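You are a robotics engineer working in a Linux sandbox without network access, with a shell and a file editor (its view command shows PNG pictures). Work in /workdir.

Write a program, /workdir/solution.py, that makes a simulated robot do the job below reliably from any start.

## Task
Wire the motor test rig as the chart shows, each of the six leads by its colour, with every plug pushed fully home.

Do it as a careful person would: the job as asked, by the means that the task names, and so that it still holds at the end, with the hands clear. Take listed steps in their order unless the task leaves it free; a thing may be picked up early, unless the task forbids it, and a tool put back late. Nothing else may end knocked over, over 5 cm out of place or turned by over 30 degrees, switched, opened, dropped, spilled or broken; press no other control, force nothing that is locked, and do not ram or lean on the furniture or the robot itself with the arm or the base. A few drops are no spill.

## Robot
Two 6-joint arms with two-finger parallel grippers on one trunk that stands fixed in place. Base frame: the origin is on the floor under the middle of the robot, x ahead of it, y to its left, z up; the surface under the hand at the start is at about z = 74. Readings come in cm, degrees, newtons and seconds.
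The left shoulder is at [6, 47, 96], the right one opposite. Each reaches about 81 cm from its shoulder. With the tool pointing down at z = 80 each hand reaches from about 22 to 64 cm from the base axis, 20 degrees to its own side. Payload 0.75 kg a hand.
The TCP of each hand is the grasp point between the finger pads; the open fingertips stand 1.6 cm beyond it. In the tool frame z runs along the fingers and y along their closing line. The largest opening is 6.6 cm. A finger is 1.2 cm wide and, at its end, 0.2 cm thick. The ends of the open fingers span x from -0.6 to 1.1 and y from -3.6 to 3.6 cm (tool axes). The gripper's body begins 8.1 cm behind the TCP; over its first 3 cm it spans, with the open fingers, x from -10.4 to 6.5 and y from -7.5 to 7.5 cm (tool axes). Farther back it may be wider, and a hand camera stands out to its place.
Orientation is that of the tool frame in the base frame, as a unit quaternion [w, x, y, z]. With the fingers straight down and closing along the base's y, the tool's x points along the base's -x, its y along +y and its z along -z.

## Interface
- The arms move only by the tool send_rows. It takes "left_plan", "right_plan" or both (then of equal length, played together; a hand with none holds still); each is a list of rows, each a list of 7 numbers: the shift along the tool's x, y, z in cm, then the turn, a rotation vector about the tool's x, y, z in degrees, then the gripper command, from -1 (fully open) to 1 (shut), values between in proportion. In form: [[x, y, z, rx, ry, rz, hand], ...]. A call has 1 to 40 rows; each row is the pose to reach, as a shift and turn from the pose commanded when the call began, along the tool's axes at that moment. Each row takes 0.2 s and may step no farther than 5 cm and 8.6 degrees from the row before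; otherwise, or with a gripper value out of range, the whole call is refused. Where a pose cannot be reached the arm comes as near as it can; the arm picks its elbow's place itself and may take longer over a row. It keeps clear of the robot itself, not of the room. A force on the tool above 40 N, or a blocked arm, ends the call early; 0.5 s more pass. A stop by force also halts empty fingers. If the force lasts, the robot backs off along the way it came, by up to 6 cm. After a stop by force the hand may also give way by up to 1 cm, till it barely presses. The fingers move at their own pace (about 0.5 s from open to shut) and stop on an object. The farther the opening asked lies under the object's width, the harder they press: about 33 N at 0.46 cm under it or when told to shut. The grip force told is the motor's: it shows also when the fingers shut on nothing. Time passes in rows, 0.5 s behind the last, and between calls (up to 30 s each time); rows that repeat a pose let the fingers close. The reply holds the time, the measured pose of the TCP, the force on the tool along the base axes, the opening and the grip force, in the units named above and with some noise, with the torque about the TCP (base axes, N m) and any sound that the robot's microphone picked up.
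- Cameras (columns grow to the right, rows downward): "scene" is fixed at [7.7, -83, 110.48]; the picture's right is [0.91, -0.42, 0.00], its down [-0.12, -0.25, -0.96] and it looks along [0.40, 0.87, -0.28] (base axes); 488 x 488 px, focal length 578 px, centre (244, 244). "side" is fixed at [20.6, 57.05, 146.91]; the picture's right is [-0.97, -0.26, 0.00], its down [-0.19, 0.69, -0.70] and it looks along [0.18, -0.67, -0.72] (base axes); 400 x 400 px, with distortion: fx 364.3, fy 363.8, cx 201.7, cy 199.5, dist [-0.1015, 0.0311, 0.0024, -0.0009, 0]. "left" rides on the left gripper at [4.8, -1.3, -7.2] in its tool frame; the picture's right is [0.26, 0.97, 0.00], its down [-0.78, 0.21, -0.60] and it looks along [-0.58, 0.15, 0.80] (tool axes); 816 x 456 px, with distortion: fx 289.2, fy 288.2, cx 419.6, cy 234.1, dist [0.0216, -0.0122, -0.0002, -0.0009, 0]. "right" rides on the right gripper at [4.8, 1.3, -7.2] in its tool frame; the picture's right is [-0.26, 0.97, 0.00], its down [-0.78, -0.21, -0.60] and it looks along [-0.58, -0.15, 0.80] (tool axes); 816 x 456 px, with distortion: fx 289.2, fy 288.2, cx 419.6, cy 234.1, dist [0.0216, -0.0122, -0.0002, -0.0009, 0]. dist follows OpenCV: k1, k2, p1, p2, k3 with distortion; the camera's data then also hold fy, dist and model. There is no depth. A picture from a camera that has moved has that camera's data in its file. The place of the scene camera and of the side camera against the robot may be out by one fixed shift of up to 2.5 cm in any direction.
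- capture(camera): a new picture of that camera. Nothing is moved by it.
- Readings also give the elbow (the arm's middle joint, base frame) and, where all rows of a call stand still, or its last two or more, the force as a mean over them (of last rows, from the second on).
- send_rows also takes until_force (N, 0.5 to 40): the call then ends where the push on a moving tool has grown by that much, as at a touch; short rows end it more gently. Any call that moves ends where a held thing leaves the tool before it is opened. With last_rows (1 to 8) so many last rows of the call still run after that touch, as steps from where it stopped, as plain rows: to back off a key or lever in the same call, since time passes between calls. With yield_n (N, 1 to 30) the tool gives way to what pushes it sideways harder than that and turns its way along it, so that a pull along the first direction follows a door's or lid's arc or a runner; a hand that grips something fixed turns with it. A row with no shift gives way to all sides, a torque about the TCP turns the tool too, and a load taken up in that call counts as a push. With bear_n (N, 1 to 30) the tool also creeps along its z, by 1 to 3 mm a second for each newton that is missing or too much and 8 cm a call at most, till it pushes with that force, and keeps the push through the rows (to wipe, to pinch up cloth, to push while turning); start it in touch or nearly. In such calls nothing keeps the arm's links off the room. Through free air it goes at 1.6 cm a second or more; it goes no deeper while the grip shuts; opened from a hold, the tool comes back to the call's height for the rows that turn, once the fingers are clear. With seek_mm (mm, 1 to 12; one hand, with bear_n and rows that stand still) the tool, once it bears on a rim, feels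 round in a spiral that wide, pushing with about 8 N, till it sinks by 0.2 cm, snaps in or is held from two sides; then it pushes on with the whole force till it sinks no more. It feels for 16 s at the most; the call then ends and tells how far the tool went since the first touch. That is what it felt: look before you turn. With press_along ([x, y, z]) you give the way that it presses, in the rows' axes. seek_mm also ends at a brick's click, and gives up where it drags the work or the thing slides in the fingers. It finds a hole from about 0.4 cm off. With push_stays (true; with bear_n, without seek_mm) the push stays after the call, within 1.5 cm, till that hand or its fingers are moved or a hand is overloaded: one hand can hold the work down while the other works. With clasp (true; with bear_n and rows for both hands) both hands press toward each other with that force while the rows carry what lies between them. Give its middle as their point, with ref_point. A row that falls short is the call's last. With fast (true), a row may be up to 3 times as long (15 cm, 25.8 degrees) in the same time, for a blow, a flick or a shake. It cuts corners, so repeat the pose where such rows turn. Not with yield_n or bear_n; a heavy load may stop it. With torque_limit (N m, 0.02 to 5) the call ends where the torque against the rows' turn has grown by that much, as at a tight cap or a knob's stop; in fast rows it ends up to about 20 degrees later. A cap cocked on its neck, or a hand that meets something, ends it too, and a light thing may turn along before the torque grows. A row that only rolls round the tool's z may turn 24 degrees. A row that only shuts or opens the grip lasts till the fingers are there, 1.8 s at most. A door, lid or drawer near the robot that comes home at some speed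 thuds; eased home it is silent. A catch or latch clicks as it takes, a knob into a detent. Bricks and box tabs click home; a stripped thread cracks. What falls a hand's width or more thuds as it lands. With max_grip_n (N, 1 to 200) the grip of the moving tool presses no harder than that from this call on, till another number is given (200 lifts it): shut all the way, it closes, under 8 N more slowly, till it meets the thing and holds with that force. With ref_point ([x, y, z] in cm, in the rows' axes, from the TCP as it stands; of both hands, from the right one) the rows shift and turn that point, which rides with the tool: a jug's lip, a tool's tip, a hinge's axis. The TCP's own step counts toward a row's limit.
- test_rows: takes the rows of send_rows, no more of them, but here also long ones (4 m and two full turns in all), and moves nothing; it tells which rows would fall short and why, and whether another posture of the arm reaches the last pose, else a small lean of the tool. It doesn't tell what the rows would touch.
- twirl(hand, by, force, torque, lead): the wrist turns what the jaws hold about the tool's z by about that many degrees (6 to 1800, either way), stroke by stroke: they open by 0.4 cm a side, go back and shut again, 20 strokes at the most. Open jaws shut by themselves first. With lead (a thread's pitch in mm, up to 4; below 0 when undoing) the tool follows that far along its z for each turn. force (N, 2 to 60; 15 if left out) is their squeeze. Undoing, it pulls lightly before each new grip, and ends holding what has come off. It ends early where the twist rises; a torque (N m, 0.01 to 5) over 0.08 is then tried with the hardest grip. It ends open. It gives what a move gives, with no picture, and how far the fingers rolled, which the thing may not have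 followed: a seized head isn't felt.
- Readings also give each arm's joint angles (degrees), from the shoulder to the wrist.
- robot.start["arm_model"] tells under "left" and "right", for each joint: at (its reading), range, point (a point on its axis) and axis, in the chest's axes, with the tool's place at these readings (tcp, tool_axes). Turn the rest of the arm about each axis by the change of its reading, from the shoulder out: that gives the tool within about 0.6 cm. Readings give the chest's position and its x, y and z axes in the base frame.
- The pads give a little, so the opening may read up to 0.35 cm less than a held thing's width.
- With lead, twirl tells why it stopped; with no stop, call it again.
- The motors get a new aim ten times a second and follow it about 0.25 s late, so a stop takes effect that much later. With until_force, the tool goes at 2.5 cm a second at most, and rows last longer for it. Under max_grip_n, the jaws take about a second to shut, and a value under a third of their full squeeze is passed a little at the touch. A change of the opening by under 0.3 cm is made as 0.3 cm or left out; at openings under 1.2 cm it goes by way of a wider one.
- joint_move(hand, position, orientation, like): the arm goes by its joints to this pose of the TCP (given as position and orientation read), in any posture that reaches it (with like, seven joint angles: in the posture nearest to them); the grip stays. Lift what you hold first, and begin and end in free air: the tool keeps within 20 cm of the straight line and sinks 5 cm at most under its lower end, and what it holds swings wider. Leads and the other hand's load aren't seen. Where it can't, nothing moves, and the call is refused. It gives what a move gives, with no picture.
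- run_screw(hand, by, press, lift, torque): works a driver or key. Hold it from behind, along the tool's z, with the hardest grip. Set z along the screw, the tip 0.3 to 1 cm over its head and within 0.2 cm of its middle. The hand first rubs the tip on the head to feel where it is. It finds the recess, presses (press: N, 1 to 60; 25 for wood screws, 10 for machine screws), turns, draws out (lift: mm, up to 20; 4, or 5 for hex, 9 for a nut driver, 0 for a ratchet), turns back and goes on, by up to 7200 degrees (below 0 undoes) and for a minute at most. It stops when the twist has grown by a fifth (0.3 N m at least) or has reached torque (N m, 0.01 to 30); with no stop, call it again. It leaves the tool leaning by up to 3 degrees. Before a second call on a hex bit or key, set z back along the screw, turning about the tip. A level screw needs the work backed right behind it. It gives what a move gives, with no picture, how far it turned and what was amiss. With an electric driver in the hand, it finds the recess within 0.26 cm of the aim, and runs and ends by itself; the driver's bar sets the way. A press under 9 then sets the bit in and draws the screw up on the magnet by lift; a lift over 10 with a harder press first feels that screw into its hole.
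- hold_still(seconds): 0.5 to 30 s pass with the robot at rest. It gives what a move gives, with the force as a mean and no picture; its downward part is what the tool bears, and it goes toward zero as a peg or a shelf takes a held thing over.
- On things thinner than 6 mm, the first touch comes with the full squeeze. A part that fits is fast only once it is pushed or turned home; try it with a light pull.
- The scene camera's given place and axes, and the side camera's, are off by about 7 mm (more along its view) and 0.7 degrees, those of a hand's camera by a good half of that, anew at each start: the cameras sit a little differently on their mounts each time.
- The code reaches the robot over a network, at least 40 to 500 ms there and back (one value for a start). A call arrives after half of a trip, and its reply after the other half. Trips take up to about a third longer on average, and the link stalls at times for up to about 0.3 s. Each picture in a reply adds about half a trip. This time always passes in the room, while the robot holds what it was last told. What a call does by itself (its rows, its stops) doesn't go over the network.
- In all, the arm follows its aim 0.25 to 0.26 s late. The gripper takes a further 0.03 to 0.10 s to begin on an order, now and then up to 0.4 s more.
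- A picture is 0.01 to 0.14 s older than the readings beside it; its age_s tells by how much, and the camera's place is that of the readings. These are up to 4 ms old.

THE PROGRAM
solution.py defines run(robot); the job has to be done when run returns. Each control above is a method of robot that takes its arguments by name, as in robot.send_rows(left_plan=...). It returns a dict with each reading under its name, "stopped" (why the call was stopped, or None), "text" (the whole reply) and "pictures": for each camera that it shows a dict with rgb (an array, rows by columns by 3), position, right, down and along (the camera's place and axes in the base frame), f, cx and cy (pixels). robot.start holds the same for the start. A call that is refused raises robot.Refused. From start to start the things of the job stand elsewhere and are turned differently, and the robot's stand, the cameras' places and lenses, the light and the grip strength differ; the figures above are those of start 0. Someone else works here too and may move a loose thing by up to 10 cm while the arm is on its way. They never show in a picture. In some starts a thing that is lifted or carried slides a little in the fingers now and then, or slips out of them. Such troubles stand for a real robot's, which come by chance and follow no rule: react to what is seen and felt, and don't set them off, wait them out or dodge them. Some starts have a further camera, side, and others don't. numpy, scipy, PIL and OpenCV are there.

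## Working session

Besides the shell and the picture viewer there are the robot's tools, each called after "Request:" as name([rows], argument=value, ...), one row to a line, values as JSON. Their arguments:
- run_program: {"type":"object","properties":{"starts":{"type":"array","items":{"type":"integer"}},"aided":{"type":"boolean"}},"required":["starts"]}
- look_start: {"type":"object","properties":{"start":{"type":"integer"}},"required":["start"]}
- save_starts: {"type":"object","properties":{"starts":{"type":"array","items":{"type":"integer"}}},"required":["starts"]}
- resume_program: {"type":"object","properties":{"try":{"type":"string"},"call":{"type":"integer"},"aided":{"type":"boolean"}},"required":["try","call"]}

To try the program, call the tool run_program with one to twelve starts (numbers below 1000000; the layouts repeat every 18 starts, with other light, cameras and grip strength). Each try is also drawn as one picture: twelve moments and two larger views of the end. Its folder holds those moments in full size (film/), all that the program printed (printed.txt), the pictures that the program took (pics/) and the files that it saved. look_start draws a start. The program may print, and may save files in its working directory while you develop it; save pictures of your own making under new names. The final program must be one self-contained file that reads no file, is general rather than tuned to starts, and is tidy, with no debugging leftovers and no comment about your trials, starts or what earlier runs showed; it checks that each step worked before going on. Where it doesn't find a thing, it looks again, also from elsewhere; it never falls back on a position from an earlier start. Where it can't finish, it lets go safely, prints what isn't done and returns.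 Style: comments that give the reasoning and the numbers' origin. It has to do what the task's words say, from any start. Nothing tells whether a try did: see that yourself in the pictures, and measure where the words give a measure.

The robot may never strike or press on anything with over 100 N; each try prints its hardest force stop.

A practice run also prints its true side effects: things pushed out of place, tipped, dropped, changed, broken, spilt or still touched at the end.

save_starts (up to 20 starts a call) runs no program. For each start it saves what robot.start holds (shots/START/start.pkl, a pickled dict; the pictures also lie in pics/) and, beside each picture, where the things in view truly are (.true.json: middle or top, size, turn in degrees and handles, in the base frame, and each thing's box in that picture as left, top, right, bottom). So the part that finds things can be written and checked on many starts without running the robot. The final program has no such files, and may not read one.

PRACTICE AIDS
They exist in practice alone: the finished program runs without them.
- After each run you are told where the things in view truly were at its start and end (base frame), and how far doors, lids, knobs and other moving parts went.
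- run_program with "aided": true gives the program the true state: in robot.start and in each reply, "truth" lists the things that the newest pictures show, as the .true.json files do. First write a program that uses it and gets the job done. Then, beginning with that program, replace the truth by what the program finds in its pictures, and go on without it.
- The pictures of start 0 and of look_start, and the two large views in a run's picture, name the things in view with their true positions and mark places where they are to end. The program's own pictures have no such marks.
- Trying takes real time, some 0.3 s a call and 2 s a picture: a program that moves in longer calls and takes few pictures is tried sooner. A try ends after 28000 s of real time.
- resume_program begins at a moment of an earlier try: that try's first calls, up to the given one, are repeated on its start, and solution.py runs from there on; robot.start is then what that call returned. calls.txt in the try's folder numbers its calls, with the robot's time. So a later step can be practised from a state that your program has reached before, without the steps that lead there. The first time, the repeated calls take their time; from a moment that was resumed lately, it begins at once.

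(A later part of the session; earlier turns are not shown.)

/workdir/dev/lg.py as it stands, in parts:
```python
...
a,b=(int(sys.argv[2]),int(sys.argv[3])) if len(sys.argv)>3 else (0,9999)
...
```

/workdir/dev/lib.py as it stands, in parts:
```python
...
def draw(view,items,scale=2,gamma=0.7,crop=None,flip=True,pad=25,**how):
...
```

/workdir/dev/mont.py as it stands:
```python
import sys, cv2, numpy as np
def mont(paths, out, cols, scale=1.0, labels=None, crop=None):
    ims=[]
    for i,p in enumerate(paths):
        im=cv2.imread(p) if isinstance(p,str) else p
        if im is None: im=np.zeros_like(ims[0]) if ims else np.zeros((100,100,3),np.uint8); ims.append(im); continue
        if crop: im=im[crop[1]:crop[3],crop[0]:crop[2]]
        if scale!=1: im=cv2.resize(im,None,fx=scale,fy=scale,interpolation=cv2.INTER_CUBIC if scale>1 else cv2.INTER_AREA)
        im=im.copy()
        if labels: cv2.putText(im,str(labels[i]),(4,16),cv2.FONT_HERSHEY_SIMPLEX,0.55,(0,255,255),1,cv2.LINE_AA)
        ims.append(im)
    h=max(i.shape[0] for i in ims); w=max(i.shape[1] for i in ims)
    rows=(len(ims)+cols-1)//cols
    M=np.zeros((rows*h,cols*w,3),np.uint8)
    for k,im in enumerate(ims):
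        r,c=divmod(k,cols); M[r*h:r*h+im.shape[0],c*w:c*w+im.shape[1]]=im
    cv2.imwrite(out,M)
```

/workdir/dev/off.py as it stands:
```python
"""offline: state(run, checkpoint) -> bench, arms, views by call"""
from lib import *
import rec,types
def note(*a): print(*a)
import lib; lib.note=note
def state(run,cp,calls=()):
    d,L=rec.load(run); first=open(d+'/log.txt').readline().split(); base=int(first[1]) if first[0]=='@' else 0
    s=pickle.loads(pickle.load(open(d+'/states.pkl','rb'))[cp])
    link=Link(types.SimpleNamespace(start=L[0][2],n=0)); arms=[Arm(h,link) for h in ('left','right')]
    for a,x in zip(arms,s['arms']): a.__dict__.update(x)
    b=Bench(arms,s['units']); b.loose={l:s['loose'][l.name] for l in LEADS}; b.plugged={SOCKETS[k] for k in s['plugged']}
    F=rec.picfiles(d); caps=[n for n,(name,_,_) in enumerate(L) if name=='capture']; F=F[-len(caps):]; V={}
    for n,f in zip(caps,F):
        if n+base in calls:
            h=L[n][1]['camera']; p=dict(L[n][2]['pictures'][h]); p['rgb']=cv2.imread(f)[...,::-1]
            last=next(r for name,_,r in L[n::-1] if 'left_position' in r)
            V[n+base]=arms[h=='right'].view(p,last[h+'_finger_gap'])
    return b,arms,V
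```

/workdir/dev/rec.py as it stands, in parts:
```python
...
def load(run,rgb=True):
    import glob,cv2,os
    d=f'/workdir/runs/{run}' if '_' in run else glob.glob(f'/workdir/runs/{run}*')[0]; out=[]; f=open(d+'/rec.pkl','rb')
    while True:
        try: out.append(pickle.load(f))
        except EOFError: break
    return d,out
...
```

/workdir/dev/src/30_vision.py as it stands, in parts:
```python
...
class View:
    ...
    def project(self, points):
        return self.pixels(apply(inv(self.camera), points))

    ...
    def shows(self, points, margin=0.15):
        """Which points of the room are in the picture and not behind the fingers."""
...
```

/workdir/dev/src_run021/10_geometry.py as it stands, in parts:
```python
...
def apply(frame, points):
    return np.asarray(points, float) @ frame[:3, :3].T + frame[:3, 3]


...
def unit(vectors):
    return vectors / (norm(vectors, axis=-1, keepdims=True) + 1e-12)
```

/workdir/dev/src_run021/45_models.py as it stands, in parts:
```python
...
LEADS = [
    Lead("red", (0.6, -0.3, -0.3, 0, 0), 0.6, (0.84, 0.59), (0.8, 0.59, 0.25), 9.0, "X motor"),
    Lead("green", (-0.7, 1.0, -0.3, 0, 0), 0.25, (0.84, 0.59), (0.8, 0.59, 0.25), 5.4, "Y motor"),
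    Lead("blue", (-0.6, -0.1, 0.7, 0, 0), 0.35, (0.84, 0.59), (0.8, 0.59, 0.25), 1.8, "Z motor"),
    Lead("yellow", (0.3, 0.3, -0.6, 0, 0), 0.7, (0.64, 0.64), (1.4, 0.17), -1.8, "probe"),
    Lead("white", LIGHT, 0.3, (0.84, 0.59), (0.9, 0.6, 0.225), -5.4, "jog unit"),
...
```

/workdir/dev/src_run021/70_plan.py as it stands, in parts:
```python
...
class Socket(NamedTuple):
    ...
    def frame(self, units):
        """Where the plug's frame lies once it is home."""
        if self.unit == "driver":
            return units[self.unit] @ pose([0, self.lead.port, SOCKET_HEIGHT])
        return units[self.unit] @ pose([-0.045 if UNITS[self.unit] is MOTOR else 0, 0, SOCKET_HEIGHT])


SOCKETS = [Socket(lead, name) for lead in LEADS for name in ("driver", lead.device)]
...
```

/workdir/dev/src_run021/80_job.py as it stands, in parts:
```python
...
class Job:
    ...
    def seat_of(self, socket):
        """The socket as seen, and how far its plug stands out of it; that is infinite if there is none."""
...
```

```bash
cd /workdir/dev; cat pf3.py; cat ih1.py | head -40; cat ins1.py | head -60; cat rec.py
```

```text
"""all first pictures of refinds: candidates with share and trace"""
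from off import *
import lib,glob,sys,re,functools
rec.load=functools.lru_cache(2)(rec.load)
out=[]
for d in sorted(glob.glob('/workdir/runs/020*')+glob.glob('/workdir/runs/016*')+glob.glob('/workdir/runs/018*')+glob.glob('/workdir/runs/019*')):
    run=d.split('/')[-1]; t=open(d+'/log.txt').read()
    for m in re.finditer(r'@ (\d+) .*\n(?:.*(?:MISS|RESTATE).*\n)*  refind (\w+) (\d+)',t):
        cp,name=int(m[1]),m[2]; lead=next(l for l in LEADS if l.name==name)
        try: b,arms,V=state(run,cp,range(cp+1,cp+6))
        except Exception as e: continue
        vs=list(V.values())[:1]
        if not vs: continue
        b.chart(vs); old=TableMap.fit_plug; tried=[]
        def spy(self,lead,middle,heading):
            f=old(self,lead,middle,heading); tried.append((run,cp,name,middle_of(f.frame).round(1),round(heading_of(f.frame)),round(wrapped(heading_of(f.frame)-heading)),round(roll_of(f.frame)),round(f.share,2),len(self.trace(lead,f.frame)))); return f
        TableMap.fit_plug=spy; F=b.map.plugs(lead,len(b.open_sockets(lead))); TableMap.fit_plug=old; out+=tried
pickle.dump(out,open('cache/pf3.pkl','wb'))
print(len(out))
import collections
H=collections.Counter((min(int(o[7]*20),16)/20,min(o[8],6)//2*2) for o in out)
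for s in sorted({k[0] for k in H}): print(s,[H[s,t] for t in (0,2,4,6)])
for o in out:
    if 0.4<o[7]<0.62 or o[7]>0.6 and o[8]<5: print(*o)
"""ih1.py run cp lead calls... : crops around the held plug, with best multi-start fit"""
from off import *
import sys
run,cp,name=sys.argv[1],int(sys.argv[2]),sys.argv[3]; calls=list(map(int,sys.argv[4:])); lead=next(l for l in LEADS if l.name==name)
b,arms,V=state(run,cp,calls); ims=[]
for c,v in V.items():
    w=v.from_tool(); prior=inv(hold(20))
    starts=[shifted(prior,[x,0,z],dip) for x in (-0.3,0,0.3) for z in (-0.3,0,0.3) for dip in (-20,-10,0,10)]
    fits=sorted([fit_model([w],lead.solids(),s,[0.3,0.05,0.3,1,10,1],(10,6,4,2,2)) for s in starts],key=lambda f:-f.share)
    print(c,[(round(f.share,2),between(prior,f.frame)[[0,2,4]].round(2).tolist()) for f in fits[:12:3]])
    u=w.project(apply(prior,[[-1,0,0]]))[0]; crop=(u[0]-65,u[1]-65,u[0]+65,u[1]+65)
    ims.append(draw(w,[(lead.solids(),fits[0].frame)],scale=3,crop=crop))
mont(ims,'/workdir/v/b.png',4,1.0,labels=[str(c) for c in V])
from off import *
import glob,sys,collections
def quiet(lead,w=0.0):
    s=lead.solids(); s[1].weight=w; return s
def variants(e,lead):
    views=[v.from_tool() for v in e['views']]; prior=squared(e['held']); R=(10,6,4,2,2); S=[0.15,0.05,0.15,1,4,1]; full=lead.solids(); none=quiet(lead); out={}
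    a=fit_model(views[:2],full,prior,S,R)
    if a.share<0.55:
        starts=[shifted(prior,[x,0,z],dip) for x in (-0.6,0,0.6) for z in (-0.5,0,0.3) for dip in (-20,0,20)]
        fits=[fit_model(views[:2],full,s,[0.3,0.05,0.3,1,10,1],R) for s in starts]; a=max([a]+[f for f in fits if f.share>a.share+0.1],key=lambda f:f.share)
    S2=[0.1,0.05,0.1,1,3,1]; R2=(4,3,2,2)
    out['prior']=prior; out['two']=a.frame
    out['now']=fit_model(views,full,a.frame,S2,R2).frame
    out['share']=None; e['share']=a.share; del out['share']
    for name,sig in (('t2',[0.12,0.05,0.1,1,2,1]),('t1',[0.1,0.05,0.07,1,1.2,1])):
        out[name]=fit_model(views,full,prior,sig,(6,4,3,2,2)).frame
    out['t2tip1']=fit_model(views,lambda v:full if v is views[0] else none,prior,[0.12,0.05,0.1,1,2,1],(6,4,3,2,2)).frame
    out['t4notip']=fit_model(views,none,prior,S,R).frame
    return out
res=[]
for f in sorted(glob.glob(f'cache/ins_{sys.argv[1]}*')):
    for e in pickle.load(open(f,'rb')):
        lead=next(l for l in LEADS if l.name==e['lead']); socket=Socket(lead,e['unit']); job=Job.__new__(Job); lib.note=lambda *a:None
        job.bench=Bench([],e['units']); job.bench.plugged={SOCKETS[k] for k in e['plugged']}
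        H=variants(e,lead); home=job.fit_socket(socket,e['views'][1:],lambda v:v.tool@H['now'])
        res.append((e['run'],e['cp'],e['lead'],e['unit'],e['tries'],e['force'],{k:np.r_[apply(inv(home)@e['end']@h,[lead.tip[0],0,0])-[lead.tip[0],0,0],between(H['prior'],h)[4]] for k,h in H.items()},e['share']))
pickle.dump(res,open(f'cache/res_{sys.argv[1]}.pkl','wb'))
import pickle
class Recorder:
    def __init__(s,robot):
        s._r=robot; s.start=robot.start; s.Refused=robot.Refused; s.n=0; s.f=open('rec.pkl','wb'); s.put('start',{},robot.start)
    def put(s,name,kw,r):
        r=dict(r); r['pictures']={c:{k:v for k,v in p.items() if k!='rgb'} for c,p in r.get('pictures',{}).items()}
        pickle.dump((name,kw,r),s.f); s.f.flush()
    def __getattr__(s,name):
        def f(**kw):
            r=getattr(s._r,name)(**kw); s.n+=1; s.put(name,kw,r); return r
        return f
def load(run,rgb=True):
    import glob,cv2,os
    d=f'/workdir/runs/{run}' if '_' in run else glob.glob(f'/workdir/runs/{run}*')[0]; out=[]; f=open(d+'/rec.pkl','rb')
    while True:
        try: out.append(pickle.load(f))
        except EOFError: break
    return d,out
def views_of(run,arms_cls,cal=None):
    """all captured views of a run: (call number, view)"""
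    import cv2,glob
    d,L=load(run); start=L[0][2]
    arms={h:arms_cls(h,start) for h in ('left','right')}
    if cal:
        for h,(o,m) in cal.items(): arms[h].offsets=o; arms[h].mount=arms[h].seen_mount=m
    V=[]; last=start; files=iter(picfiles(d))
    for n,(name,kw,r) in enumerate(L):
        if name=='capture':
            h=kw['camera']; p=dict(r['pictures'][h]); p['rgb']=cv2.imread(next(files))[...,::-1]
            v=arms[h].view(p,last[h+'_finger_gap']); v.call=n; V.append(v)
        elif 'left_position' in r: last=r
    return arms,V
def picfiles(d):
    import glob,os
    return [f for k,f in sorted((int(os.path.basename(f).split('_')[0]),f) for f in glob.glob(d+'/pics/*.png')) if k>0]
```

```bash
cd /workdir/dev; export OMP_NUM_THREADS=1; cat > sh1.py <<'E'
"""shares of seat_of with the present code, on the inspections of runs"""
from off import *
import lib,glob,sys,re,functools
rec.load=functools.lru_cache(2)(rec.load)
rows=[]
for d in sorted(glob.glob('/workdir/runs/02[01]*')):
    run=d.split('/')[-1]; cp=None; todo=[]
    for l in open(d+'/log.txt'):
        if l.startswith('@'): cp=int(l.split()[1])
        m=re.match(r'  seated (\w+) ([\w ]+?) ([\d.]+) (\d+) \[(.*)\] (\d+)',l)
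        if m: todo.append((cp,m[1],m[2],float(m[3]),float(m[5].split()[0]),int(m[6])))
    for cp in sorted({t[0] for t in todo})[:1]:
        T=[t for t in todo if t[0]==cp]; b,arms,V=state(run,cp,[t[5] for t in T])
        job=Job.__new__(Job); job.bench=b; job.link=arms[0].link
        for _,name,u,share,out,call in T:
            s=next(s for s in SOCKETS if s.lead.name==name and s.unit==u); job.look_along=lambda s:V[call]; got=[]
            lib.note=lambda *a:got.append(a); job.seat_of(s); rows.append((run,name,u,share,out,got[-1][3],got[-1][5]))
pickle.dump(rows,open('cache/sh1.pkl','wb'))
for name in [l.name for l in LEADS]:
    R=[r for r in rows if r[1]==name]; P=[r for r in R if r[3]>0.35]
    print(name,'old',np.percentile([r[3] for r in P],[0,5,50]),'new',np.percentile([r[5] for r in P],[0,5,50]),'out',np.percentile([r[6][0] for r in P],[0,5,50,95,100]),'absent',[(r[3],r[5]) for r in R if r[3]<=0.35])
for r in rows:
    if r[6][0]<-0.1 and r[3]>0.35: print(r)
E
(timeout 570 python pf3.py > /tmp/pf3.out 2>&1 &) ; timeout 570 python sh1.py; sleep 60; cat /tmp/pf3.out | head -70
```

```text
red old [0.9  0.91 0.95] new [0.89 0.92 0.96] out [-0.09 -0.05 -0.    0.04  0.04] absent []
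green old [0.84 0.86 0.94] new [0.83 0.85 0.94] out [-0.2  -0.1  -0.02  0.03  0.04] absent [(0.0, 0.0), (0.0, 0.0), (0.21, 0.2)]
blue old [0.87 0.93 0.96] new [0.86 0.92 0.96] out [-0.15 -0.06 -0.03  0.03  0.05] absent []
yellow old [0.91 0.94 0.96] new [0.92 0.95 0.97] out [-0.09 -0.09 -0.03  0.01  0.02] absent [(0.04, 0.05)]
white old [0.68 0.82 0.87] new [0.7  0.83 0.89] out [-0.35 -0.1  -0.02  0.01  0.05] absent [(0.17, 0.18)]
black old [0.51 0.52 0.68] new [0.48 0.51 0.67] out [-0.11 -0.06  0.    0.04  0.06] absent [(0.31, 0.31), (0.07, 0.07)]
('020_start58', 'white', 'driver', 0.88, -0.35, 0.89, array([-0.35,  0.01, -0.01, -0.24,  0.26, -1.8 ]))
('020_start66', 'black', 'driver', 0.66, -0.15, 0.65, array([-0.11,  0.04,  0.03,  3.58, -0.48,  0.06]))
('021_start63', 'white', 'driver', 0.88, -0.17, 0.89, array([-0.17,  0.04,  0.05,  0.67, -0.72,  1.79]))
('021_start72', 'green', 'driver', 0.92, -0.2, 0.92, array([-0.2 ,  0.03, -0.03,  0.2 , -2.02, -3.53]))
('021_start72', 'blue', 'Z motor', 0.87, -0.11, 0.86, array([-0.13, -0.03,  0.01,  0.78,  1.61,  1.69]))
('021_start72', 'green', 'Y motor', 0.85, -0.09, 0.85, array([-0.1 , -0.05,  0.03,  0.33,  2.29,  2.13]))
('021_start75', 'blue', 'driver', 0.95, -0.14, 0.95, array([-0.15,  0.01,  0.  ,  0.2 ,  1.46, -1.44]))
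('021_start75', 'green', 'Y motor', 0.94, -0.11, 0.93, array([-0.12, -0.06,  0.03,  0.21,  2.2 ,  2.05]))
('021_start81', 'white', 'jog unit', 0.86, -0.11, 0.88, array([-0.11,  0.02,  0.03,  0.39,  0.95, -1.53]))
558
-0.15 [1, 0, 0, 0]
-0.1 [1, 0, 0, 0]
-0.05 [0, 1, 0, 0]
0.0 [30, 0, 0, 4]
0.05 [2, 0, 0, 0]
0.1 [2, 2, 1, 2]
0.15 [1, 4, 0, 6]
0.2 [6, 3, 1, 6]
0.25 [3, 3, 2, 14]
0.3 [2, 0, 1, 20]
0.35 [1, 1, 2, 6]
0.4 [0, 0, 1, 3]
0.45 [0, 0, 0, 6]
0.5 [0, 0, 0, 2]
0.55 [0, 0, 0, 3]
0.6 [0, 0, 0, 1]
0.65 [0, 0, 0, 2]
0.7 [0, 2, 2, 5]
0.75 [0, 0, 0, 12]
0.8 [1, 0, 0, 390]
016_start20 381 white [ 45.7 -42.2  75.2] -19 -4 32 0.44 20
016_start33 178 red [36.8 14.4 74.8] -151 -1 61 0.42 5
016_start33 390 black [ 45.  -42.3  74.6] 20 -175 -3 0.47 19
016_start36 79 blue [49.4  1.7 74.5] 30 0 -1 0.82 1
016_start36 249 yellow [49.7 -5.9 74.7] -64 -4 0 0.71 3
016_start36 352 yellow [49.6 -5.7 74.7] -63 -3 0 0.72 2
016_start42 363 white [ 44.6 -36.3  74.4] -16 -1 0 0.74 4
016_start45 101 blue [40.4 -1.7 74.6] -135 0 89 0.51 10
018_start36 284 yellow [49.2  3.  74.6] -13 2 6 0.58 21
018_start36 592 green [46.8  4.  74.6] 4 4 -2 0.49 34
020_start60 316 white [ 44.6 -36.3  74.5] -16 -1 1 0.74 4
020_start60 341 white [ 48.  -36.5  74.8] -14 1 -89 0.59 20
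020_start60 356 white [ 44.3 -37.2  75.3] -12 3 84 0.51 11
020_start60 365 white [ 44.5 -37.8  74.6] -12 3 2 0.48 12
020_start60 387 white [ 44.3 -37.8  74.9] -14 1 31 0.55 11
020_start60 391 white [ 44.4 -37.8  74.8] -14 1 -30 0.49 12
020_start60 398 white [ 44.5 -37.8  74.8] -12 3 30 0.46 12
020_start66 305 black [ 43.9 -31.3  74.6] 40 175 0 0.47 26
```

```bash
cd /workdir/dev; export OMP_NUM_THREADS=1; cat > sv1.py <<'E'
"""sv1.py run:lead:unit ... crops of inspected sockets"""
from off import *
import lib,glob,sys,re
ims=[];lab=[]
for a in sys.argv[1:]:
    run,name,u=a.split(':'); d='/workdir/runs/'+run; cp=None
    for l in open(d+'/log.txt'):
        if l.startswith('@'): cp=int(l.split()[1])
        m=re.match(r'  seated (\w+) ([\w ]+?) ([\d.]+) (\d+) \[(.*)\] (\d+)',l)
        if m and m[1]==name and m[2].startswith(u):
            call=int(m[6]); b,arms,V=state(run,cp,[call]); v=V[call]; s=next(s for s in SOCKETS if s.lead.name==name and s.unit==m[2])
            p=v.project(apply(s.frame(b.units),[[-1,0,0]]))[0]
            ims.append(draw(v,[],scale=4,crop=(p[0]-55,p[1]-45,p[0]+55,p[1]+45))); lab.append(f'{run[9:]} {name} {m[5].split()[0]}')
mont(ims,'/workdir/v/b.png',4,1.0,labels=lab)
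E
python sv1.py 020_start58:white:d 021_start63:white:d 021_start64:white:d 021_start75:blue:d 021_start64:blue:d 021_start72:green:d 021_start64:green:d; python lg.py 020_start58 | grep -n -i "white\|whi" | cut -c1-400;  python lg.py 021_start75 | grep -n -i "blue" | cut -c1-300; python lg.py 021_start63 | grep -n -i "white" | cut -c1-300
```

```text
11:@253 white1(36,-22 25°)(38,-27 26°) | driver R30 skew-12 o3.0 | h0.81.. g1.6 i0.46 a0.47 s0.83 A.. 8:0.35 14:0.72 20:0.93* 0:0.72 MISS 276 [ 6.02  5.03 -2.73 -3.52  2.36 -5.58] [ 8.28  0.35  0.64  2.64  0.51 -0.12]
12:@276 MISS 277 [ 4.12  3.27 -1.67 -2.04  1.98 -3.25] [ 5.47  0.29  0.19  2.35  0.7  -0.02] RESTATE [ 0.91 -0.57  1.24  1.23  1.08 -0.35]  axes: [[1.0, 0.0, 0.0], [0.0, 1.0, 0.0], [0.0, 0.0, 1.0]] white1(39,-27 -60°) | jog unit R30 | h0.83.... g1.58 i0.49 a0.53 s0.79 A.... 8:0.44 14:0.91* 0:0.89
15:@350 s0.83 blas:0.63/0.02 s0.7 whij:0.82/-0.0 s0.79 yelp:0.95/0.01 s0.62 blad:0.75/-0.04 s0.6 whid:0.88/-0.35.. reseat 1.6 14:0.9 STOP 367 stopped in row 5 (right hand): the arm was blocked; the commanded pose is now the measured one 20:0.88 s0.69 whid:0.87/-0.03 s0.7 yeld:0.96/-0.06 s0.83 blud:0.96/-0.03 s0.75 gred:0.94/-0.03 s0.72 redd:0.97/-0.03 s0.67 bluZ:0.95/0.03 s0.69 redX:0.93/0.03 s0.6
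2:@47 blue1(47,-1 0°)(48,-5 5°) | driver R40 | h0.83... g1.58 i0.56 a0.56 s0.87 A... 8:0.38 14:0.84*
3:@70 blue1(47,-1 11°) | Z motor L35 | h0.85..... g1.58 i0.48 a0.46 s0.84 A..... 8:0.44 14:0.86*
14:@311 white1(50,-38 25°)(47,-33 25°) | jog unit R20 | h0.91.... g1.58 i0.59 a0.6 s0.8 A..... 8:0.1 14:0.38 W A..... 8:0.13 14:0.43 W i0.45 AGAIN0.83(-0.37,0.56,-22.04) awkward 10.330332442596784 [ 7.04 42.06 79.15  0.59 60.12  6.67] False FAILED insert
15:@355 white2(50,-38 20°)(50,-31 17°) | jog unit R20 | h0.85. g1.58 i0.61 a0.69 s0.74 A..... 8:0.24 14:0.5 W A.. 8:0.05 14:0.26 W i0.86 awkward 11.358664343692368 [ 7.35 40.07 82.56 -0.23 56.1   7.42] False FAILED insert
16:@395 white3(50,-38 16°)(51,-31 15°) | jog unit R20 | h0.82. d0.26 g1.6 i0.56 a0.59 s0.84 A..... 8:0.49 14:0.9*
17:@423 white1(52,-31 31°) | R10 b7.1 o1.3 r0.01 covered STAGE [ 50.4 -26.2] 27 | h0.66.. g0.2
18:@437 white2(50,-33 69°) | R10 b3.6 o1.7 STAGE [ 50.39 -27.2 ] 26 | h0.78..... g0.58
19:@456 white1(49,-28 78°) | driver R25 b1.0 skew-12 o3.0 | h0.72^9 tilted 16. d0.22 g1.6 i0.57 a0.58 s0.79 A... 8:0.41 14:0.8*
```

View /workdir/v/b.png

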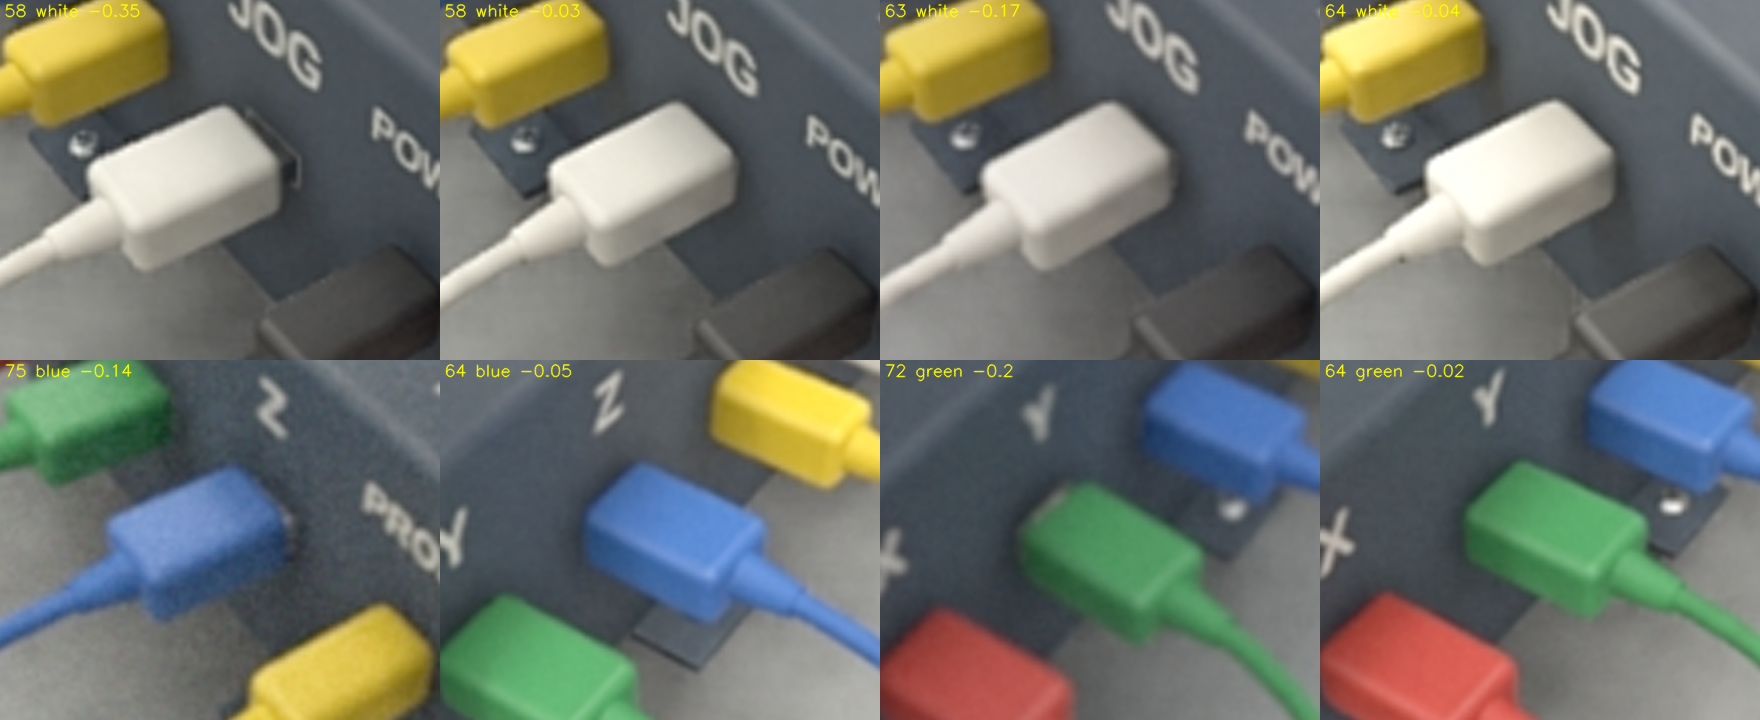

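```bash
cd /workdir; ls shots/0 shots/0/pics 2>/dev/null | head -20; python - <<'E'
import json,glob
f=sorted(glob.glob('/workdir/shots/*/**/*true.json',recursive=True))[0]; print(f); d=json.load(open(f)); print(json.dumps(d)[:1800])
E
cd dev; export OMP_NUM_THREADS=1; python - <<'E'
import pickle,numpy as np,re,subprocess
R=pickle.load(open('cache/sh1.pkl','rb'))
print(np.histogram([r[6][0] for r in R if r[3]>0.35],np.arange(-0.22,0.08,0.02)))
for r in R:
    if r[6][0]<-0.07 and r[3]>0.35: print(r[:3],r[6].round(2))
E
```

```text
shots/0:
pics
start.pkl

shots/0/pics:
000_left.json
000_left.png
000_left.true.json
000_right.json
000_right.png
000_right.true.json
000_scene.json
000_scene.png
000_scene.true.json
000_side.json
000_side.png
000_side.true.json
/workdir/shots/0/pics/000_left.true.json
{"time_s": 0.0, "things": [{"name": "red lead", "centre": [28.5, 16.4, 74.3], "corners": [[21.5, 19.7, 74.2], [20.6, 15.9, 74.2], [37.3, 11.6, 74.6], [38.5, 17.1, 74.6]], "top_z": 74.6, "box": [418, -15, 519, 151]}, {"name": "red plug", "centre": [40.5, 16.6, 74.6], "size": [1.7, 1.2, 4.4], "yaw": -103.0, "tilt": 90, "foot_top_z": [74.0, 75.2], "box": [439, 150, 457, 178]}, {"name": "red plug", "centre": [39.3, 11.1, 74.6], "size": [1.7, 1.2, 4.4], "yaw": -103.0, "tilt": 90, "foot_top_z": [74.0, 75.2], "box": [404, 136, 421, 167]}, {"name": "green lead", "centre": [31.8, 25.3, 74.3], "corners": [[24.1, 27.8, 74.2], [23.7, 24.5, 74.2], [41.2, 21.8, 74.6], [41.6, 27.4, 74.6]], "top_z": 74.6, "box": [480, 31, 573, 179]}, {"name": "green plug", "centre": [43.6, 27.2, 74.6], "size": [1.7, 1.2, 4.4], "yaw": -94.0, "tilt": 90, "foot_top_z": [74.0, 75.2], "box": [500, 177, 518, 203]}, {"name": "green plug", "centre": [43.2, 21.6, 74.6], "size": [1.7, 1.2, 4.4], "yaw": -94.0, "tilt": 90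, "foot_top_z": [74.0, 75.2], "box": [468, 171, 484, 198]}, {"name": "blue lead", "centre": [34.4, -3.6, 74.5], "corners": [[41.4, 3.7, 74.6], [26.7, -5.3, 74.7], [28.4, -9.2, 74.6], [44.1, -1.2, 74.6]], "top_z": 74.8, "box": [236, 11, 359, 158]}, {"name": "blue plug", "centre": [43.2, 4.6, 74.6], "size": [1.7, 1.2, 4.4], "yaw": -64.0, "tilt": 90, "foot_top_z": [74.0, 75.2], "box": [356, 157, 374, 185]}, {"name": "blue plug", "centre": [45.7, -0.1, 74.6], "size": [1.7, 1.2, 4.4], "yaw": -57.0, "tilt": 90, "foot_top_z": [74.0, 75.2], "box": [328, 177, 343, 197]}, {"name": "yellow lead", "centre": [33.6, -7.5, 74.5], "corners": [[27.7, -2.6, 74.6], [25.6, -6.0, 74.2], [40.8, -13.9, 74.6], [44.0, -8.5, 74.6]], "top_z": 74.9, "box": [217, -2, 307, 154]}, {"name": "yellow plug", "centre": [46.1, -9.4, 
(array([ 0,  1,  1,  1,  1,  4,  7,  6, 36, 65, 62, 55, 34,  6]), array([-2.20000000e-01, -2.00000000e-01, -1.80000000e-01, -1.60000000e-01,
       -1.40000000e-01, -1.20000000e-01, -1.00000000e-01, -8.00000000e-02,
       -6.00000000e-02, -4.00000000e-02, -2.00000000e-02, -1.11022302e-16,
        2.00000000e-02,  4.00000000e-02,  6.00000000e-02]))
('020_start58', 'white', 'driver') [-0.35  0.01 -0.01 -0.24  0.26 -1.8 ]
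('020_start61', 'yellow', 'probe') [-0.09  0.01  0.01  4.2   0.97 -0.34]
('020_start66', 'black', 'driver') [-0.11  0.04  0.03  3.58 -0.48  0.06]
('021_start63', 'yellow', 'probe') [-0.09  0.02  0.01  2.88  0.67 -0.51]
('021_start63', 'white', 'driver') [-0.17  0.04  0.05  0.67 -0.72  1.79]
('021_start67', 'black', 'supply') [-0.07  0.01  0.01  7.96  0.4  -0.68]
('021_start67', 'yellow', 'probe') [-0.09  0.02  0.01  3.98  0.8  -0.46]
('021_start67', 'black', 'driver') [-0.09  0.04  0.02  8.21  0.52 -1.18]
('021_start67', 'white', 'driver') [-0.08  0.02  0.02  0.28  0.19  1.06]
('021_start72', 'green', 'driver') [-0.2   0.03 -0.03  0.2  -2.02 -3.53]
('021_start72', 'blue', 'Z motor') [-0.13 -0.03  0.01  0.78  1.61  1.69]
('021_start72', 'red', 'X motor') [-0.09 -0.03  0.01  0.16  0.99  0.84]
('021_start72', 'green', 'Y motor') [-0.1  -0.05  0.03  0.33  2.29  2.13]
('021_start75', 'blue', 'driver') [-0.15  0.01  0.    0.2   1.46 -1.44]
('021_start75', 'green', 'driver') [-0.07  0.01 -0.    0.06  2.4  -1.28]
('021_start75', 'green', 'Y motor') [-0.12 -0.06  0.03  0.21  2.2   2.05]
('021_start78', 'yellow', 'probe') [-0.08  0.01 -0.    7.51  0.03  0.3 ]
('021_start81', 'white', 'jog unit') [-0.11  0.02  0.03  0.39  0.95 -1.53]
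('021_start81', 'green', 'driver') [-0.09  0.   -0.02 -0.49  2.29 -0.95]
```

```bash
cd /workdir/dev; grep -n -A22 "^blue -> driver" /workdir/runs/021_start75/log.txt | cut -c1-200; echo; grep -n -A22 "^white -> driver" /workdir/runs/021_start63/log.txt | cut -c1-200
```

```text
4:blue -> driver right 40 back 1.45  open 2.7 risk 0.0   t 87.5 call 49
5-  hover (0, 0, 0) 0.83 1 [0.09 0.04 0.02 2.58 0.13 0.43] 51
6-    stroke [ 0.41 -0.3   0.1 ] trim [0. 0. 0.]
7-    stroke [ 0.07  0.06 -0.11] trim [-0.37  0.27 -0.09]
8-    stroke [-0.07 -0.04  0.04] trim [-0.41  0.24 -0.02]
9-    lower 0 [ 1.34 -0.01 -0.02  0.03  0.28 -0.56] [-4.1, -5.8, 3.2]  55
10-  shut 1.58 [-1.5, -1.6, 2.2]
11-  in hand 0.56 128 [ 0.09 -0.    0.17  0.12 -0.61  0.38] 1.58 61
12-  in hand all 0.56 192 [ 0.01  0.01  0.    0.18 -0.28  0.21]
13-  socket 0.87 522 [-0.06 -0.05  0.08  0.02  0.68  0.11]
14-  aim (0, 0)
15-    stroke [-0.16  0.11 -0.04] trim [0. 0. 0.]
16-    stroke [ 0.06  0.07 -0.1 ] trim [ 0.15 -0.1   0.04]
17-    stroke [-0.03 -0.    0.04] trim [ 0.11 -0.14  0.09]
18-    press 8 [ 0.38  0.01 -0.03 -0.24  0.07  0.21] [-17.6, -6.9, 1.9]  67
19-    press 14 [ 0.84 -0.03  0.01 -0.23  0.14  0.07] [-6.3, -6.0, 0.4] snap 68
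20-@ 70 178 17
21-  refind blue 1 [(array([47.39, -0.54, 74.52]), 11, -3)]
22-blue -> Z motor left 35 back 1.45  open 2.7 risk 0.0   t 125.0 call 72
23-  hover (0, 0, 0) 0.85 -1 [ 0.14  0.11 -0.02  3.68 -1.61  0.82] 75
24-    stroke [-0.1  -0.31 -0.06] trim [0. 0. 0.]
25-    stroke [ 0.08 -0.18  0.07] trim [0.09 0.28 0.05]
26-    stroke [-0.1  -0.12 -0.  ] trim [0.04 0.39 0.01]

298:white -> driver right 25 back 1.0 skew-12 open 3.0 risk 0.0   t 749.6 call 459
299-  hover (0, 0, 0) 0.72 9 [ 0.01 -0.05  0.05  1.86  7.65 -1.29] 461
300-  tilted 16
301-    stroke [ 0.08  0.06 -0.03] trim [0. 0. 0.]
302-    lower 0 [ 1.39  0.22  0.01 -0.05 -0.03  0.1 ] [0.9, 0.0, 3.5]  464
303-  shut 1.6 [0.6, -0.5, 6.4]
304-  in hand 0.57 204 [-0.01  0.    0.04 -0.04  4.82 -0.87] 1.6 470
305-  in hand all 0.58 306 [-0.01  0.    0.   -0.06  0.17  0.03]
306-  socket 0.79 289 [ 0.05  0.    0.07 -0.11 -0.23 -0.01]
307-  aim (0, 0)
308-    stroke [-0.08  0.11  0.07] trim [0. 0. 0.]
309-    stroke [-0.06  0.09  0.06] trim [ 0.08 -0.1  -0.06]
310-    stroke [-0.    0.02 -0.04] trim [ 0.11 -0.15 -0.1 ]
311-    press 8 [ 0.41  0.02 -0.02  0.13  0.25  0.42] [-20.8, -6.1, 5.5]  476
312-    press 14 [ 0.8   0.02 -0.05 -0.14  0.28  0.11] [-13.4, -6.3, 9.4] snap 477
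313-@ 479 1027 43
314-  refind black 1 [(array([ 38.17, -44.08,  74.4 ]), -1, -1), (array([ 38.23, -39.75,  74.41]), -3, -1)]
315-black -> driver right 30 back 1.45 skew-24 open 3.1 risk 0.0   t 786.5 call 481
316-  hover (0, 0, 0) 0.92 1 [-0.05 -0.02 -0.02 -0.27  0.16 -0.01] 483
317-    stroke [-0.19  0.08  0.12] trim [0. 0. 0.]
318-    stroke [ 0.01 -0.03  0.03] trim [ 0.17 -0.07 -0.11]
319-    lower 0 [ 1.41  0.08 -0.05 -0.11  0.23  0.23] [-4.7, -1.8, 6.5]  486
320-  shut 1.19 [-5.0, -2.5, 7.0]
```

```bash
cd /workdir/dev; export OMP_NUM_THREADS=1; python - <<'E'
import pickle,numpy as np
np.set_printoptions(precision=2,suppress=True,linewidth=200)
R=[r for r in pickle.load(open('cache/sh1.pkl','rb')) if r[3]>0.35]
for k in sorted({(r[1],r[2]) for r in R}):
    S=[r for r in R if (r[1],r[2])==k]; A=np.array([r[6] for r in S]); o=np.argsort(A[:,0])
    print(k); print('  out',A[o,0]); print('  dip',A[o,4].round(1)); print('  yaw',A[o,5].round(1))
E
```

```text
('black', 'driver')
  out [-0.11 -0.09 -0.04 -0.04 -0.04 -0.04 -0.03 -0.02 -0.02 -0.02 -0.02 -0.02 -0.02 -0.01 -0.01  0.01  0.02  0.02  0.02  0.03  0.05  0.06  0.06]
  dip [-0.5  0.5  0.3  0.4  0.7 -0.4 -0.   0.7  0.4  0.1  0.   0.5  0.2  0.4  0.1 -0.1 -0.8 -0.7 -0.6 -0.7 -2.2 -2.4 -2.3]
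  yaw [ 0.1 -1.2 -0.9  0.3 -0.8  0.4 -0.3 -0.5 -0.5  0.3 -0.1 -0.8 -0.5 -0.4 -0.1  0.   0.7  0.3  0.5  0.6  2.6  2.9  2.7]
('black', 'supply')
  out [-0.07 -0.03 -0.03 -0.01 -0.01 -0.01 -0.   -0.    0.01  0.01  0.01  0.01  0.01  0.01  0.01  0.02  0.02  0.02  0.02  0.03  0.03  0.03  0.04]
  dip [ 0.4 -0.3 -0.5  0.8 -0.4  1.6  0.2 -0.9 -0.   0.4  0.9  0.4 -0.3  0.5  0.1  0.2  0.3  0.5  0.5  0.1  0.1  0.1 -0.3]
  yaw [-0.7  0.8  0.2 -1.4  0.  -1.1 -0.3  0.9 -0.3 -0.3 -1.7 -0.2  0.8 -0.5 -0.3 -0.6  0.1 -0.1 -0.3 -0.1 -0.3 -0.2  0.2]
('blue', 'Z motor')
  out [-0.13 -0.04 -0.03 -0.03 -0.03 -0.02 -0.01 -0.    0.    0.01  0.01  0.02  0.02  0.02  0.02  0.02  0.02  0.02  0.03  0.03  0.03  0.03  0.05  0.05]
  dip [1.6 1.7 0.4 0.1 0.2 1.  0.9 1.9 0.2 0.7 0.2 0.3 0.4 0.7 0.6 0.7 0.6 1.  0.4 0.2 0.3 0.5 0.5 0.5]
  yaw [ 1.7  2.1  0.1 -0.5 -0.3  0.7  0.9  1.6 -0.3 -0.3  0.1 -0.3 -0.2 -0.1 -0.2 -0.3  0.5  0.5 -0.1 -0.4 -0.5 -0.1  0.2  0.1]
('blue', 'driver')
  out [-0.15 -0.06 -0.06 -0.05 -0.05 -0.05 -0.05 -0.05 -0.04 -0.04 -0.04 -0.04 -0.04 -0.04 -0.04 -0.04 -0.03 -0.03 -0.03 -0.02 -0.02 -0.02 -0.02 -0.  ]
  dip [ 1.5 -0.3 -0.7 -0.1  0.2  0.5  0.7  0.4  0.4  1.5  0.2  0.5 -0.3  0.5  0.7  0.   0.6  0.4  0.6  0.6  0.2  0.5  0.1  1. ]
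  yaw [-1.4  0.3  0.9  0.2  0.8  0.3 -0.2 -0.  -0.4 -0.7 -0.1  0.3 -0.1  0.1  0.2  0.4  0.4  0.5  0.3  0.3  0.3  0.3  0.6 -0.1]
('green', 'Y motor')
  out [-0.12 -0.1  -0.07 -0.05 -0.03 -0.03 -0.01 -0.01  0.    0.01  0.01  0.01  0.02  0.02  0.02  0.02  0.02  0.02  0.02  0.02  0.03  0.04  0.04]
  dip [2.2 2.3 2.2 0.5 1.5 1.3 0.6 1.7 0.9 0.7 0.1 1.2 0.4 1.2 1.  0.8 1.3 0.7 0.9 0.6 1.  0.7 0.5]
  yaw [ 2.1  2.1  2.1  0.7  1.9  1.4  0.8  1.4  1.1  1.1 -0.   0.7  0.3  0.9  0.6  1.4  1.2  0.4  0.7  0.6  0.5  0.3  0.7]
('green', 'driver')
  out [-0.2  -0.09 -0.07 -0.05 -0.05 -0.04 -0.03 -0.03 -0.03 -0.02 -0.02 -0.02 -0.02 -0.02 -0.02 -0.02 -0.02 -0.02 -0.01 -0.01 -0.01 -0.  ]
  dip [-2.   2.3  2.4 -0.8  0.3  0.7  0.8  0.2  0.1  0.1 -0.1  2.1  0.5  0.2  0.7  0.6  0.6  1.   0.5  0.6  1.4  0.1]
  yaw [-3.5 -0.9 -1.3  0.9  0.7 -0.6 -0.6 -0.4  0.2 -0.5  0.2  1.2  0.3 -0.3 -0.5 -0.1 -0.3  0.8 -0.1 -0.2 -0.8  0.2]
('red', 'X motor')
  out [-0.09 -0.03 -0.   -0.   -0.    0.01  0.01  0.01  0.01  0.01  0.02  0.02  0.02  0.02  0.03  0.03  0.03  0.03  0.03  0.03  0.04  0.04  0.04  0.04]
  dip [1.  2.2 0.1 0.1 0.  1.6 0.9 0.5 0.6 1.2 0.7 1.1 0.3 0.6 0.3 1.  0.1 0.6 0.4 0.8 0.2 0.4 0.7 0.9]
  yaw [ 0.8  1.7 -0.3 -0.2 -0.   0.8  0.1 -0.2  0.1  1.   0.   0.4  0.1 -0.2  0.   0.6 -0.4  0.3 -0.1  0.  -0.2 -0.2 -0.  -0.3]
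('red', 'driver')
  out [-0.06 -0.05 -0.05 -0.05 -0.05 -0.04 -0.04 -0.03 -0.03 -0.03 -0.03 -0.02 -0.02 -0.02 -0.01 -0.01 -0.01 -0.01 -0.01 -0.01 -0.    0.    0.01  0.01]
  dip [-0.1  0.4 -0.9  0.3  0.6  1.1  0.7 -0.2  0.8 -0.2  0.   0.3  0.5  0.7  0.5  0.5  0.2  0.   0.1  0.6  0.1  0.9  0.4  0.6]
  yaw [ 0.  -0.3  0.5 -0.6 -0.3  0.6 -0.5 -0.3  0.1  0.5 -0.  -0.4  0.3 -0.6  0.   0.   0.1 -0.3 -0.  -0.4  0.1  0.2  0.1  0. ]
('white', 'driver')
  out [-0.35 -0.17 -0.08 -0.05 -0.05 -0.04 -0.04 -0.04 -0.03 -0.03 -0.03 -0.03 -0.03 -0.03 -0.02 -0.02 -0.02 -0.01 -0.01 -0.01  0.    0.01  0.01  0.01  0.05]
  dip [ 0.3 -0.7  0.2 -2.2 -0.9 -0.   0.  -1.2 -0.4 -0.4 -0.6 -0.1  0.6  0.  -1.4 -0.   1.2  0.4  0.7  0.6  0.7  0.1  1.   0.7 -2.3]
  yaw [-1.8  1.8  1.1  2.5  1.2  0.6  0.5  1.2  0.7  0.3  1.1  0.2  0.3  0.   1.9  0.3 -0.5  0.2  0.   0.1  0.3  0.6 -0.2 -0.3  2.4]
('white', 'jog unit')
  out [-0.11 -0.05 -0.04 -0.04 -0.02 -0.02 -0.02 -0.02 -0.01 -0.01 -0.01 -0.01 -0.01 -0.   -0.   -0.   -0.    0.    0.    0.01  0.01  0.01  0.01]
  dip [ 0.9 -0.2  0.8  0.3  0.8  0.1  0.5  0.3 -0.   0.4  0.7  0.7  0.5  0.1  0.7  0.8  0.8  0.4  0.6  0.4  0.4  0.8  0.6]
  yaw [-1.5  0.2 -0.5 -0.3 -0.4  0.1 -0.4 -0.6  0.1 -0.3 -0.4 -0.7  0.2 -0.4 -0.3 -0.2 -0.3 -0.2 -0.2 -0.4 -0.1 -0.5 -0. ]
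('yellow', 'driver')
  out [-0.06 -0.05 -0.05 -0.05 -0.04 -0.04 -0.04 -0.04 -0.04 -0.04 -0.04 -0.04 -0.03 -0.03 -0.03 -0.03 -0.03 -0.03 -0.03 -0.03 -0.03 -0.02 -0.01 -0.01]
  dip [0.7 0.6 0.4 0.5 0.8 0.3 1.1 0.4 0.9 0.9 0.7 0.9 0.8 0.9 0.6 0.8 0.6 0.6 0.9 0.5 1.  0.7 0.9 0. ]
  yaw [ 0.2 -0.   0.1  0.   0.6  0.7 -0.4  0.   0.4  0.2  0.2  0.1  0.   0.4  0.   0.2  0.2  0.2  0.2  0.   0.4  0.1 -0.3  0.2]
('yellow', 'probe')
  out [-0.09 -0.09 -0.09 -0.08 -0.04 -0.02 -0.02 -0.01 -0.01 -0.01 -0.01 -0.   -0.    0.    0.    0.01  0.01  0.01  0.01  0.01  0.01  0.02  0.02]
  dip [0.8 0.7 1.  0.  0.9 0.9 1.  0.9 1.1 1.  1.  0.2 1.1 1.2 1.1 0.9 1.  1.  0.9 0.6 0.9 1.  0.6]
  yaw [-0.5 -0.5 -0.3  0.3 -0.1 -0.1  0.2 -0.2 -0.  -0.1  0.2  0.9 -0.2 -0.2 -0.1 -0.5 -0.3 -0.1  0.  -0.4 -0.4 -0.5 -0.1]
```

```bash
cd /workdir/dev; export OMP_NUM_THREADS=1; cat > sv2.py <<'E'
"""sv2.py run:lead:unit ... how far a plug stands out, in every picture that shows it from near"""
from off import *
import lib,glob,sys,re
lib.note=lambda *a:None
for a in sys.argv[1:]:
    run,name,u=a.split(':'); d='/workdir/runs/'+run
    cps=sorted(pickle.load(open(d+'/states.pkl','rb'))); b,arms,V=state(run,cps[-1],range(47,900))
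    s=next(s for s in SOCKETS if s.lead.name==name and s.unit.startswith(u)); S=pickle.load(open(d+'/states.pkl','rb'))
    first=next(c for c in cps if SOCKETS.index(s) in pickle.loads(S[c])['plugged']); print(a,'plugged at',first); out=[]
    for c,v in V.items():
        p=apply(s.frame(b.units),[[0,0,0],[-2.6,0,0]])
        if c<first or not v.shows(p,0.3).all() or norm(v.camera[:3,3]-p[0])>17: continue
        b.plugged={SOCKETS[k] for k in pickle.loads(S[max(x for x in cps if x<c)])['plugged']}
        job=Job.__new__(Job); job.bench=b; job.link=arms[0].link; job.look_along=lambda s:v; got=[]; lib.note=lambda *a:got.append(a); job.seat_of(s)
        if got[-1][3]>0.75: out.append(f'{c}:{got[-1][5][0]:.2f}/{got[-1][5][4]:.1f}/{got[-1][5][5]:.1f}')
    print(' '.join(out))
E
python sv2.py 021_start75:blue:d 021_start75:green:Y 021_start72:green:d 021_start72:blue:Z 021_start63:white:d 021_start81:white:j 021_start81:green:d 021_start64:blue:d
```

```text
021_start75:blue:d plugged at 70
408:-0.14/1.9/-2.0
021_start75:green:Y plugged at 185

021_start72:green:d plugged at 204

021_start72:blue:Z plugged at 69
147:-0.01/0.9/0.6 442:-0.07/0.4/4.4 444:-0.12/1.7/3.9
021_start63:white:d plugged at 479
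538:-0.18/-1.0/1.4 542:-0.19/0.5/0.7 544:-0.14/-0.5/0.5
021_start81:white:j plugged at 347
446:-0.11/0.8/-3.0
021_start81:green:d plugged at 273

021_start64:blue:d plugged at 73
```

```bash
cd /workdir/dev; export OMP_NUM_THREADS=1; sed -i 's/>17: continue/>21: continue/; s/\[3\]>0.75/[3]>0.55/; s/p,0.3).all()/p,0.0).any()/' sv2.py; python sv2.py 021_start75:blue:d 021_start75:green:Y 021_start72:green:d 021_start72:blue:Z 021_start63:white:d 021_start81:white:j 021_start81:green:d 021_start64:blue:d; python lg.py 021_start75 | cut -c1-200
```

```text
021_start75:blue:d plugged at 70
87:-0.09/1.9/-0.7 103:-0.04/0.7/-2.5 112:-0.04/0.5/-2.6 114:-0.02/0.4/-2.6 211:0.01/-0.5/-2.2 222:0.04/-1.0/-2.2 224:-0.06/-0.9/-2.9 234:-0.09/-0.5/-2.9 258:-0.15/0.9/-0.8 268:-0.11/0.2/-2.7 270:-0.15/-0.1/-2.7 332:-0.12/-0.5/-2.4 334:-0.11/0.1/-2.2 357:-0.11/-0.3/-1.7 359:-0.10/0.1/-1.0 404:-0.15/1.5/-1.4 406:-0.17/2.1/-1.7 408:-0.14/1.9/-2.0
021_start75:green:Y plugged at 185
193:0.05/4.9/-0.3 411:-0.08/0.0/1.4 413:-0.10/2.4/2.1 415:-0.12/2.2/2.1
021_start72:green:d plugged at 204
328:-0.28/1.8/-3.9 330:-0.26/0.9/-3.5 439:-0.26/1.8/-2.6 442:-0.20/-2.0/-3.5
021_start72:blue:Z plugged at 69
97:0.00/2.6/0.8 106:-0.03/2.5/-0.5 108:-0.01/2.6/-0.4 136:0.01/1.6/1.5 145:-0.04/1.4/1.0 147:-0.01/0.9/0.6 167:-0.01/1.5/-0.4 193:-0.02/0.6/0.7 195:-0.02/0.4/1.1 301:-0.10/-0.0/2.7 442:-0.07/0.4/4.4 444:-0.12/1.7/3.9 446:-0.13/1.6/1.7
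021_start63:white:d plugged at 479
536:-0.17/-0.7/1.8 538:-0.18/-1.0/1.4 540:-0.18/-0.2/1.4 542:-0.19/0.5/0.7 544:-0.14/-0.5/0.5
021_start81:white:j plugged at 347
429:-0.15/-0.8/-1.4 431:-0.16/-0.6/-1.2 444:-0.11/0.9/-1.5 446:-0.11/0.8/-3.0 448:-0.08/-0.9/-3.5
021_start81:green:d plugged at 273
289:-0.00/3.1/-0.7 291:-0.04/3.1/-0.7 377:-0.03/2.7/-0.8 379:-0.01/2.4/-0.8 401:-0.05/3.3/-0.6 403:-0.07/0.3/-0.1 456:-0.09/2.3/-0.9 458:-0.08/2.4/-0.5
021_start64:blue:d plugged at 73
77:0.16/2.6/0.9 89:0.03/3.2/1.1 148:0.05/1.7/-0.9 150:0.06/1.2/-0.4 195:0.10/0.4/-1.0 197:0.08/0.4/-1.1 232:-0.01/1.6/-0.9 242:-0.02/2.0/-0.4 246:-0.04/1.1/-1.2 303:0.03/1.3/-1.4 305:0.01/1.8/-0.8 347:-0.02/1.9/-0.1 349:-0.05/2.6/0.1 368:-0.05/0.9/-1.0 370:-0.05/0.4/-0.0
 survey [True, True] [57.07 -9.74 74.02] [-1.26  0.11 -0.2   1.86  0.31  2.23] [ 1.02  0.31 -0.59 -2.18 -1.58  0.82]
@47 blue1(47,-1 0°)(48,-5 5°) | driver R40 | h0.83... g1.58 i0.56 a0.56 s0.87 A... 8:0.38 14:0.84*
@70 blue1(47,-1 11°) | Z motor L35 | h0.85..... g1.58 i0.48 a0.46 s0.84 A..... 8:0.44 14:0.86*
@98 red1(51,4 -1°)(52,9 -1°) | driver R45 b2.0 skew12 o3.0 | h0.86.. g1.58 i0.54 a0.54 s0.91 A.... 8:0.37 14:0.82*
@122 red1(52,9 10°) | L10 b4.1 o1.3 covered STAGE [50.88 14.21] 29 | h0.94.... g0.45
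@139 red1(50,14 34°) | X motor L30 | h0.84.. d0.38 g1.6 i0.66 a0.66 s0.86 A. 8:0.46 14:0.92*
@160 green1(46,25 19°)(48,20 19°) | Y motor L30 | h0.87.. g1.58 i0.64 a0.63 s0.89 A..... 8:0.5 14:0.86 20:0.93*
@185 green1(48,20 14°) | L30  STAGE [40.56 -9.87] -84 | h0.88..... g1.58
@205 green1(41,-8 -85°) | driver R30 skew12 o2.6 r0.18 | h0.88.... g1.6 i0.61 a0.61 s0.86 A.. 8:0.53 14:0.96*
@230 yellow1(48,-16 -26°)(51,-11 -24°) | probe R30 o2.3 | h0.78..... g1.18 i0.54 a0.52 s0.85 A.. 8:0.6 14:1.48*
@254 yellow1(51,-12 21°) | driver R30 o2.3 | h0.81... g1.18 i0.57 a0.57 s0.88 A... 8:0.65 14:1.41*
@277 white1(41,-29 6°)(41,-23 7°) | jog unit R15 | h0.88... g1.58 i0.6 a0.61 s0.68 A.... 8:0.48 14:0.84*
@301 white1(41,-23 7°) | R10 b5.1 o1.3 covered STAGE [ 42.19 -26.86] 29 | h0.82.. g0.2
@315 white1(42,-26 28°) | driver R30 skew-24 o3.5 | h0.84..... g1.6 i0.56 a0.56 s0.83 A... 8:0.41 14:0.84*
@341 black3(40,-43 9°)(37,-30 38°) | driver R30 skew24 o3.1 | h0.6. g1.19 i0.55 a0.54 s0.85 A.. 8:0.47 14:0.89 20:1.05*
@366 black1(42,-43 -71°) | supply R25 o2.3 | h0.74.. d0.25 g1.19 i0.54 a0.47 s0.94 A..... 8:0.58 14:0.98*
@390 s0.79 blas:0.62/0.01 s0.69 whij:0.82/-0.0 s0.74 yelp:0.95/-0.05 s0.56 blad:0.52/0.07 s0.66 whid:0.88/-0.03 s0.63 yeld:0.98/-0.04 s0.8 blud:0.95/-0.14 s0.86 gred:0.93/-0.07 s0.88 redd:0.97/-0.0 s0
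```

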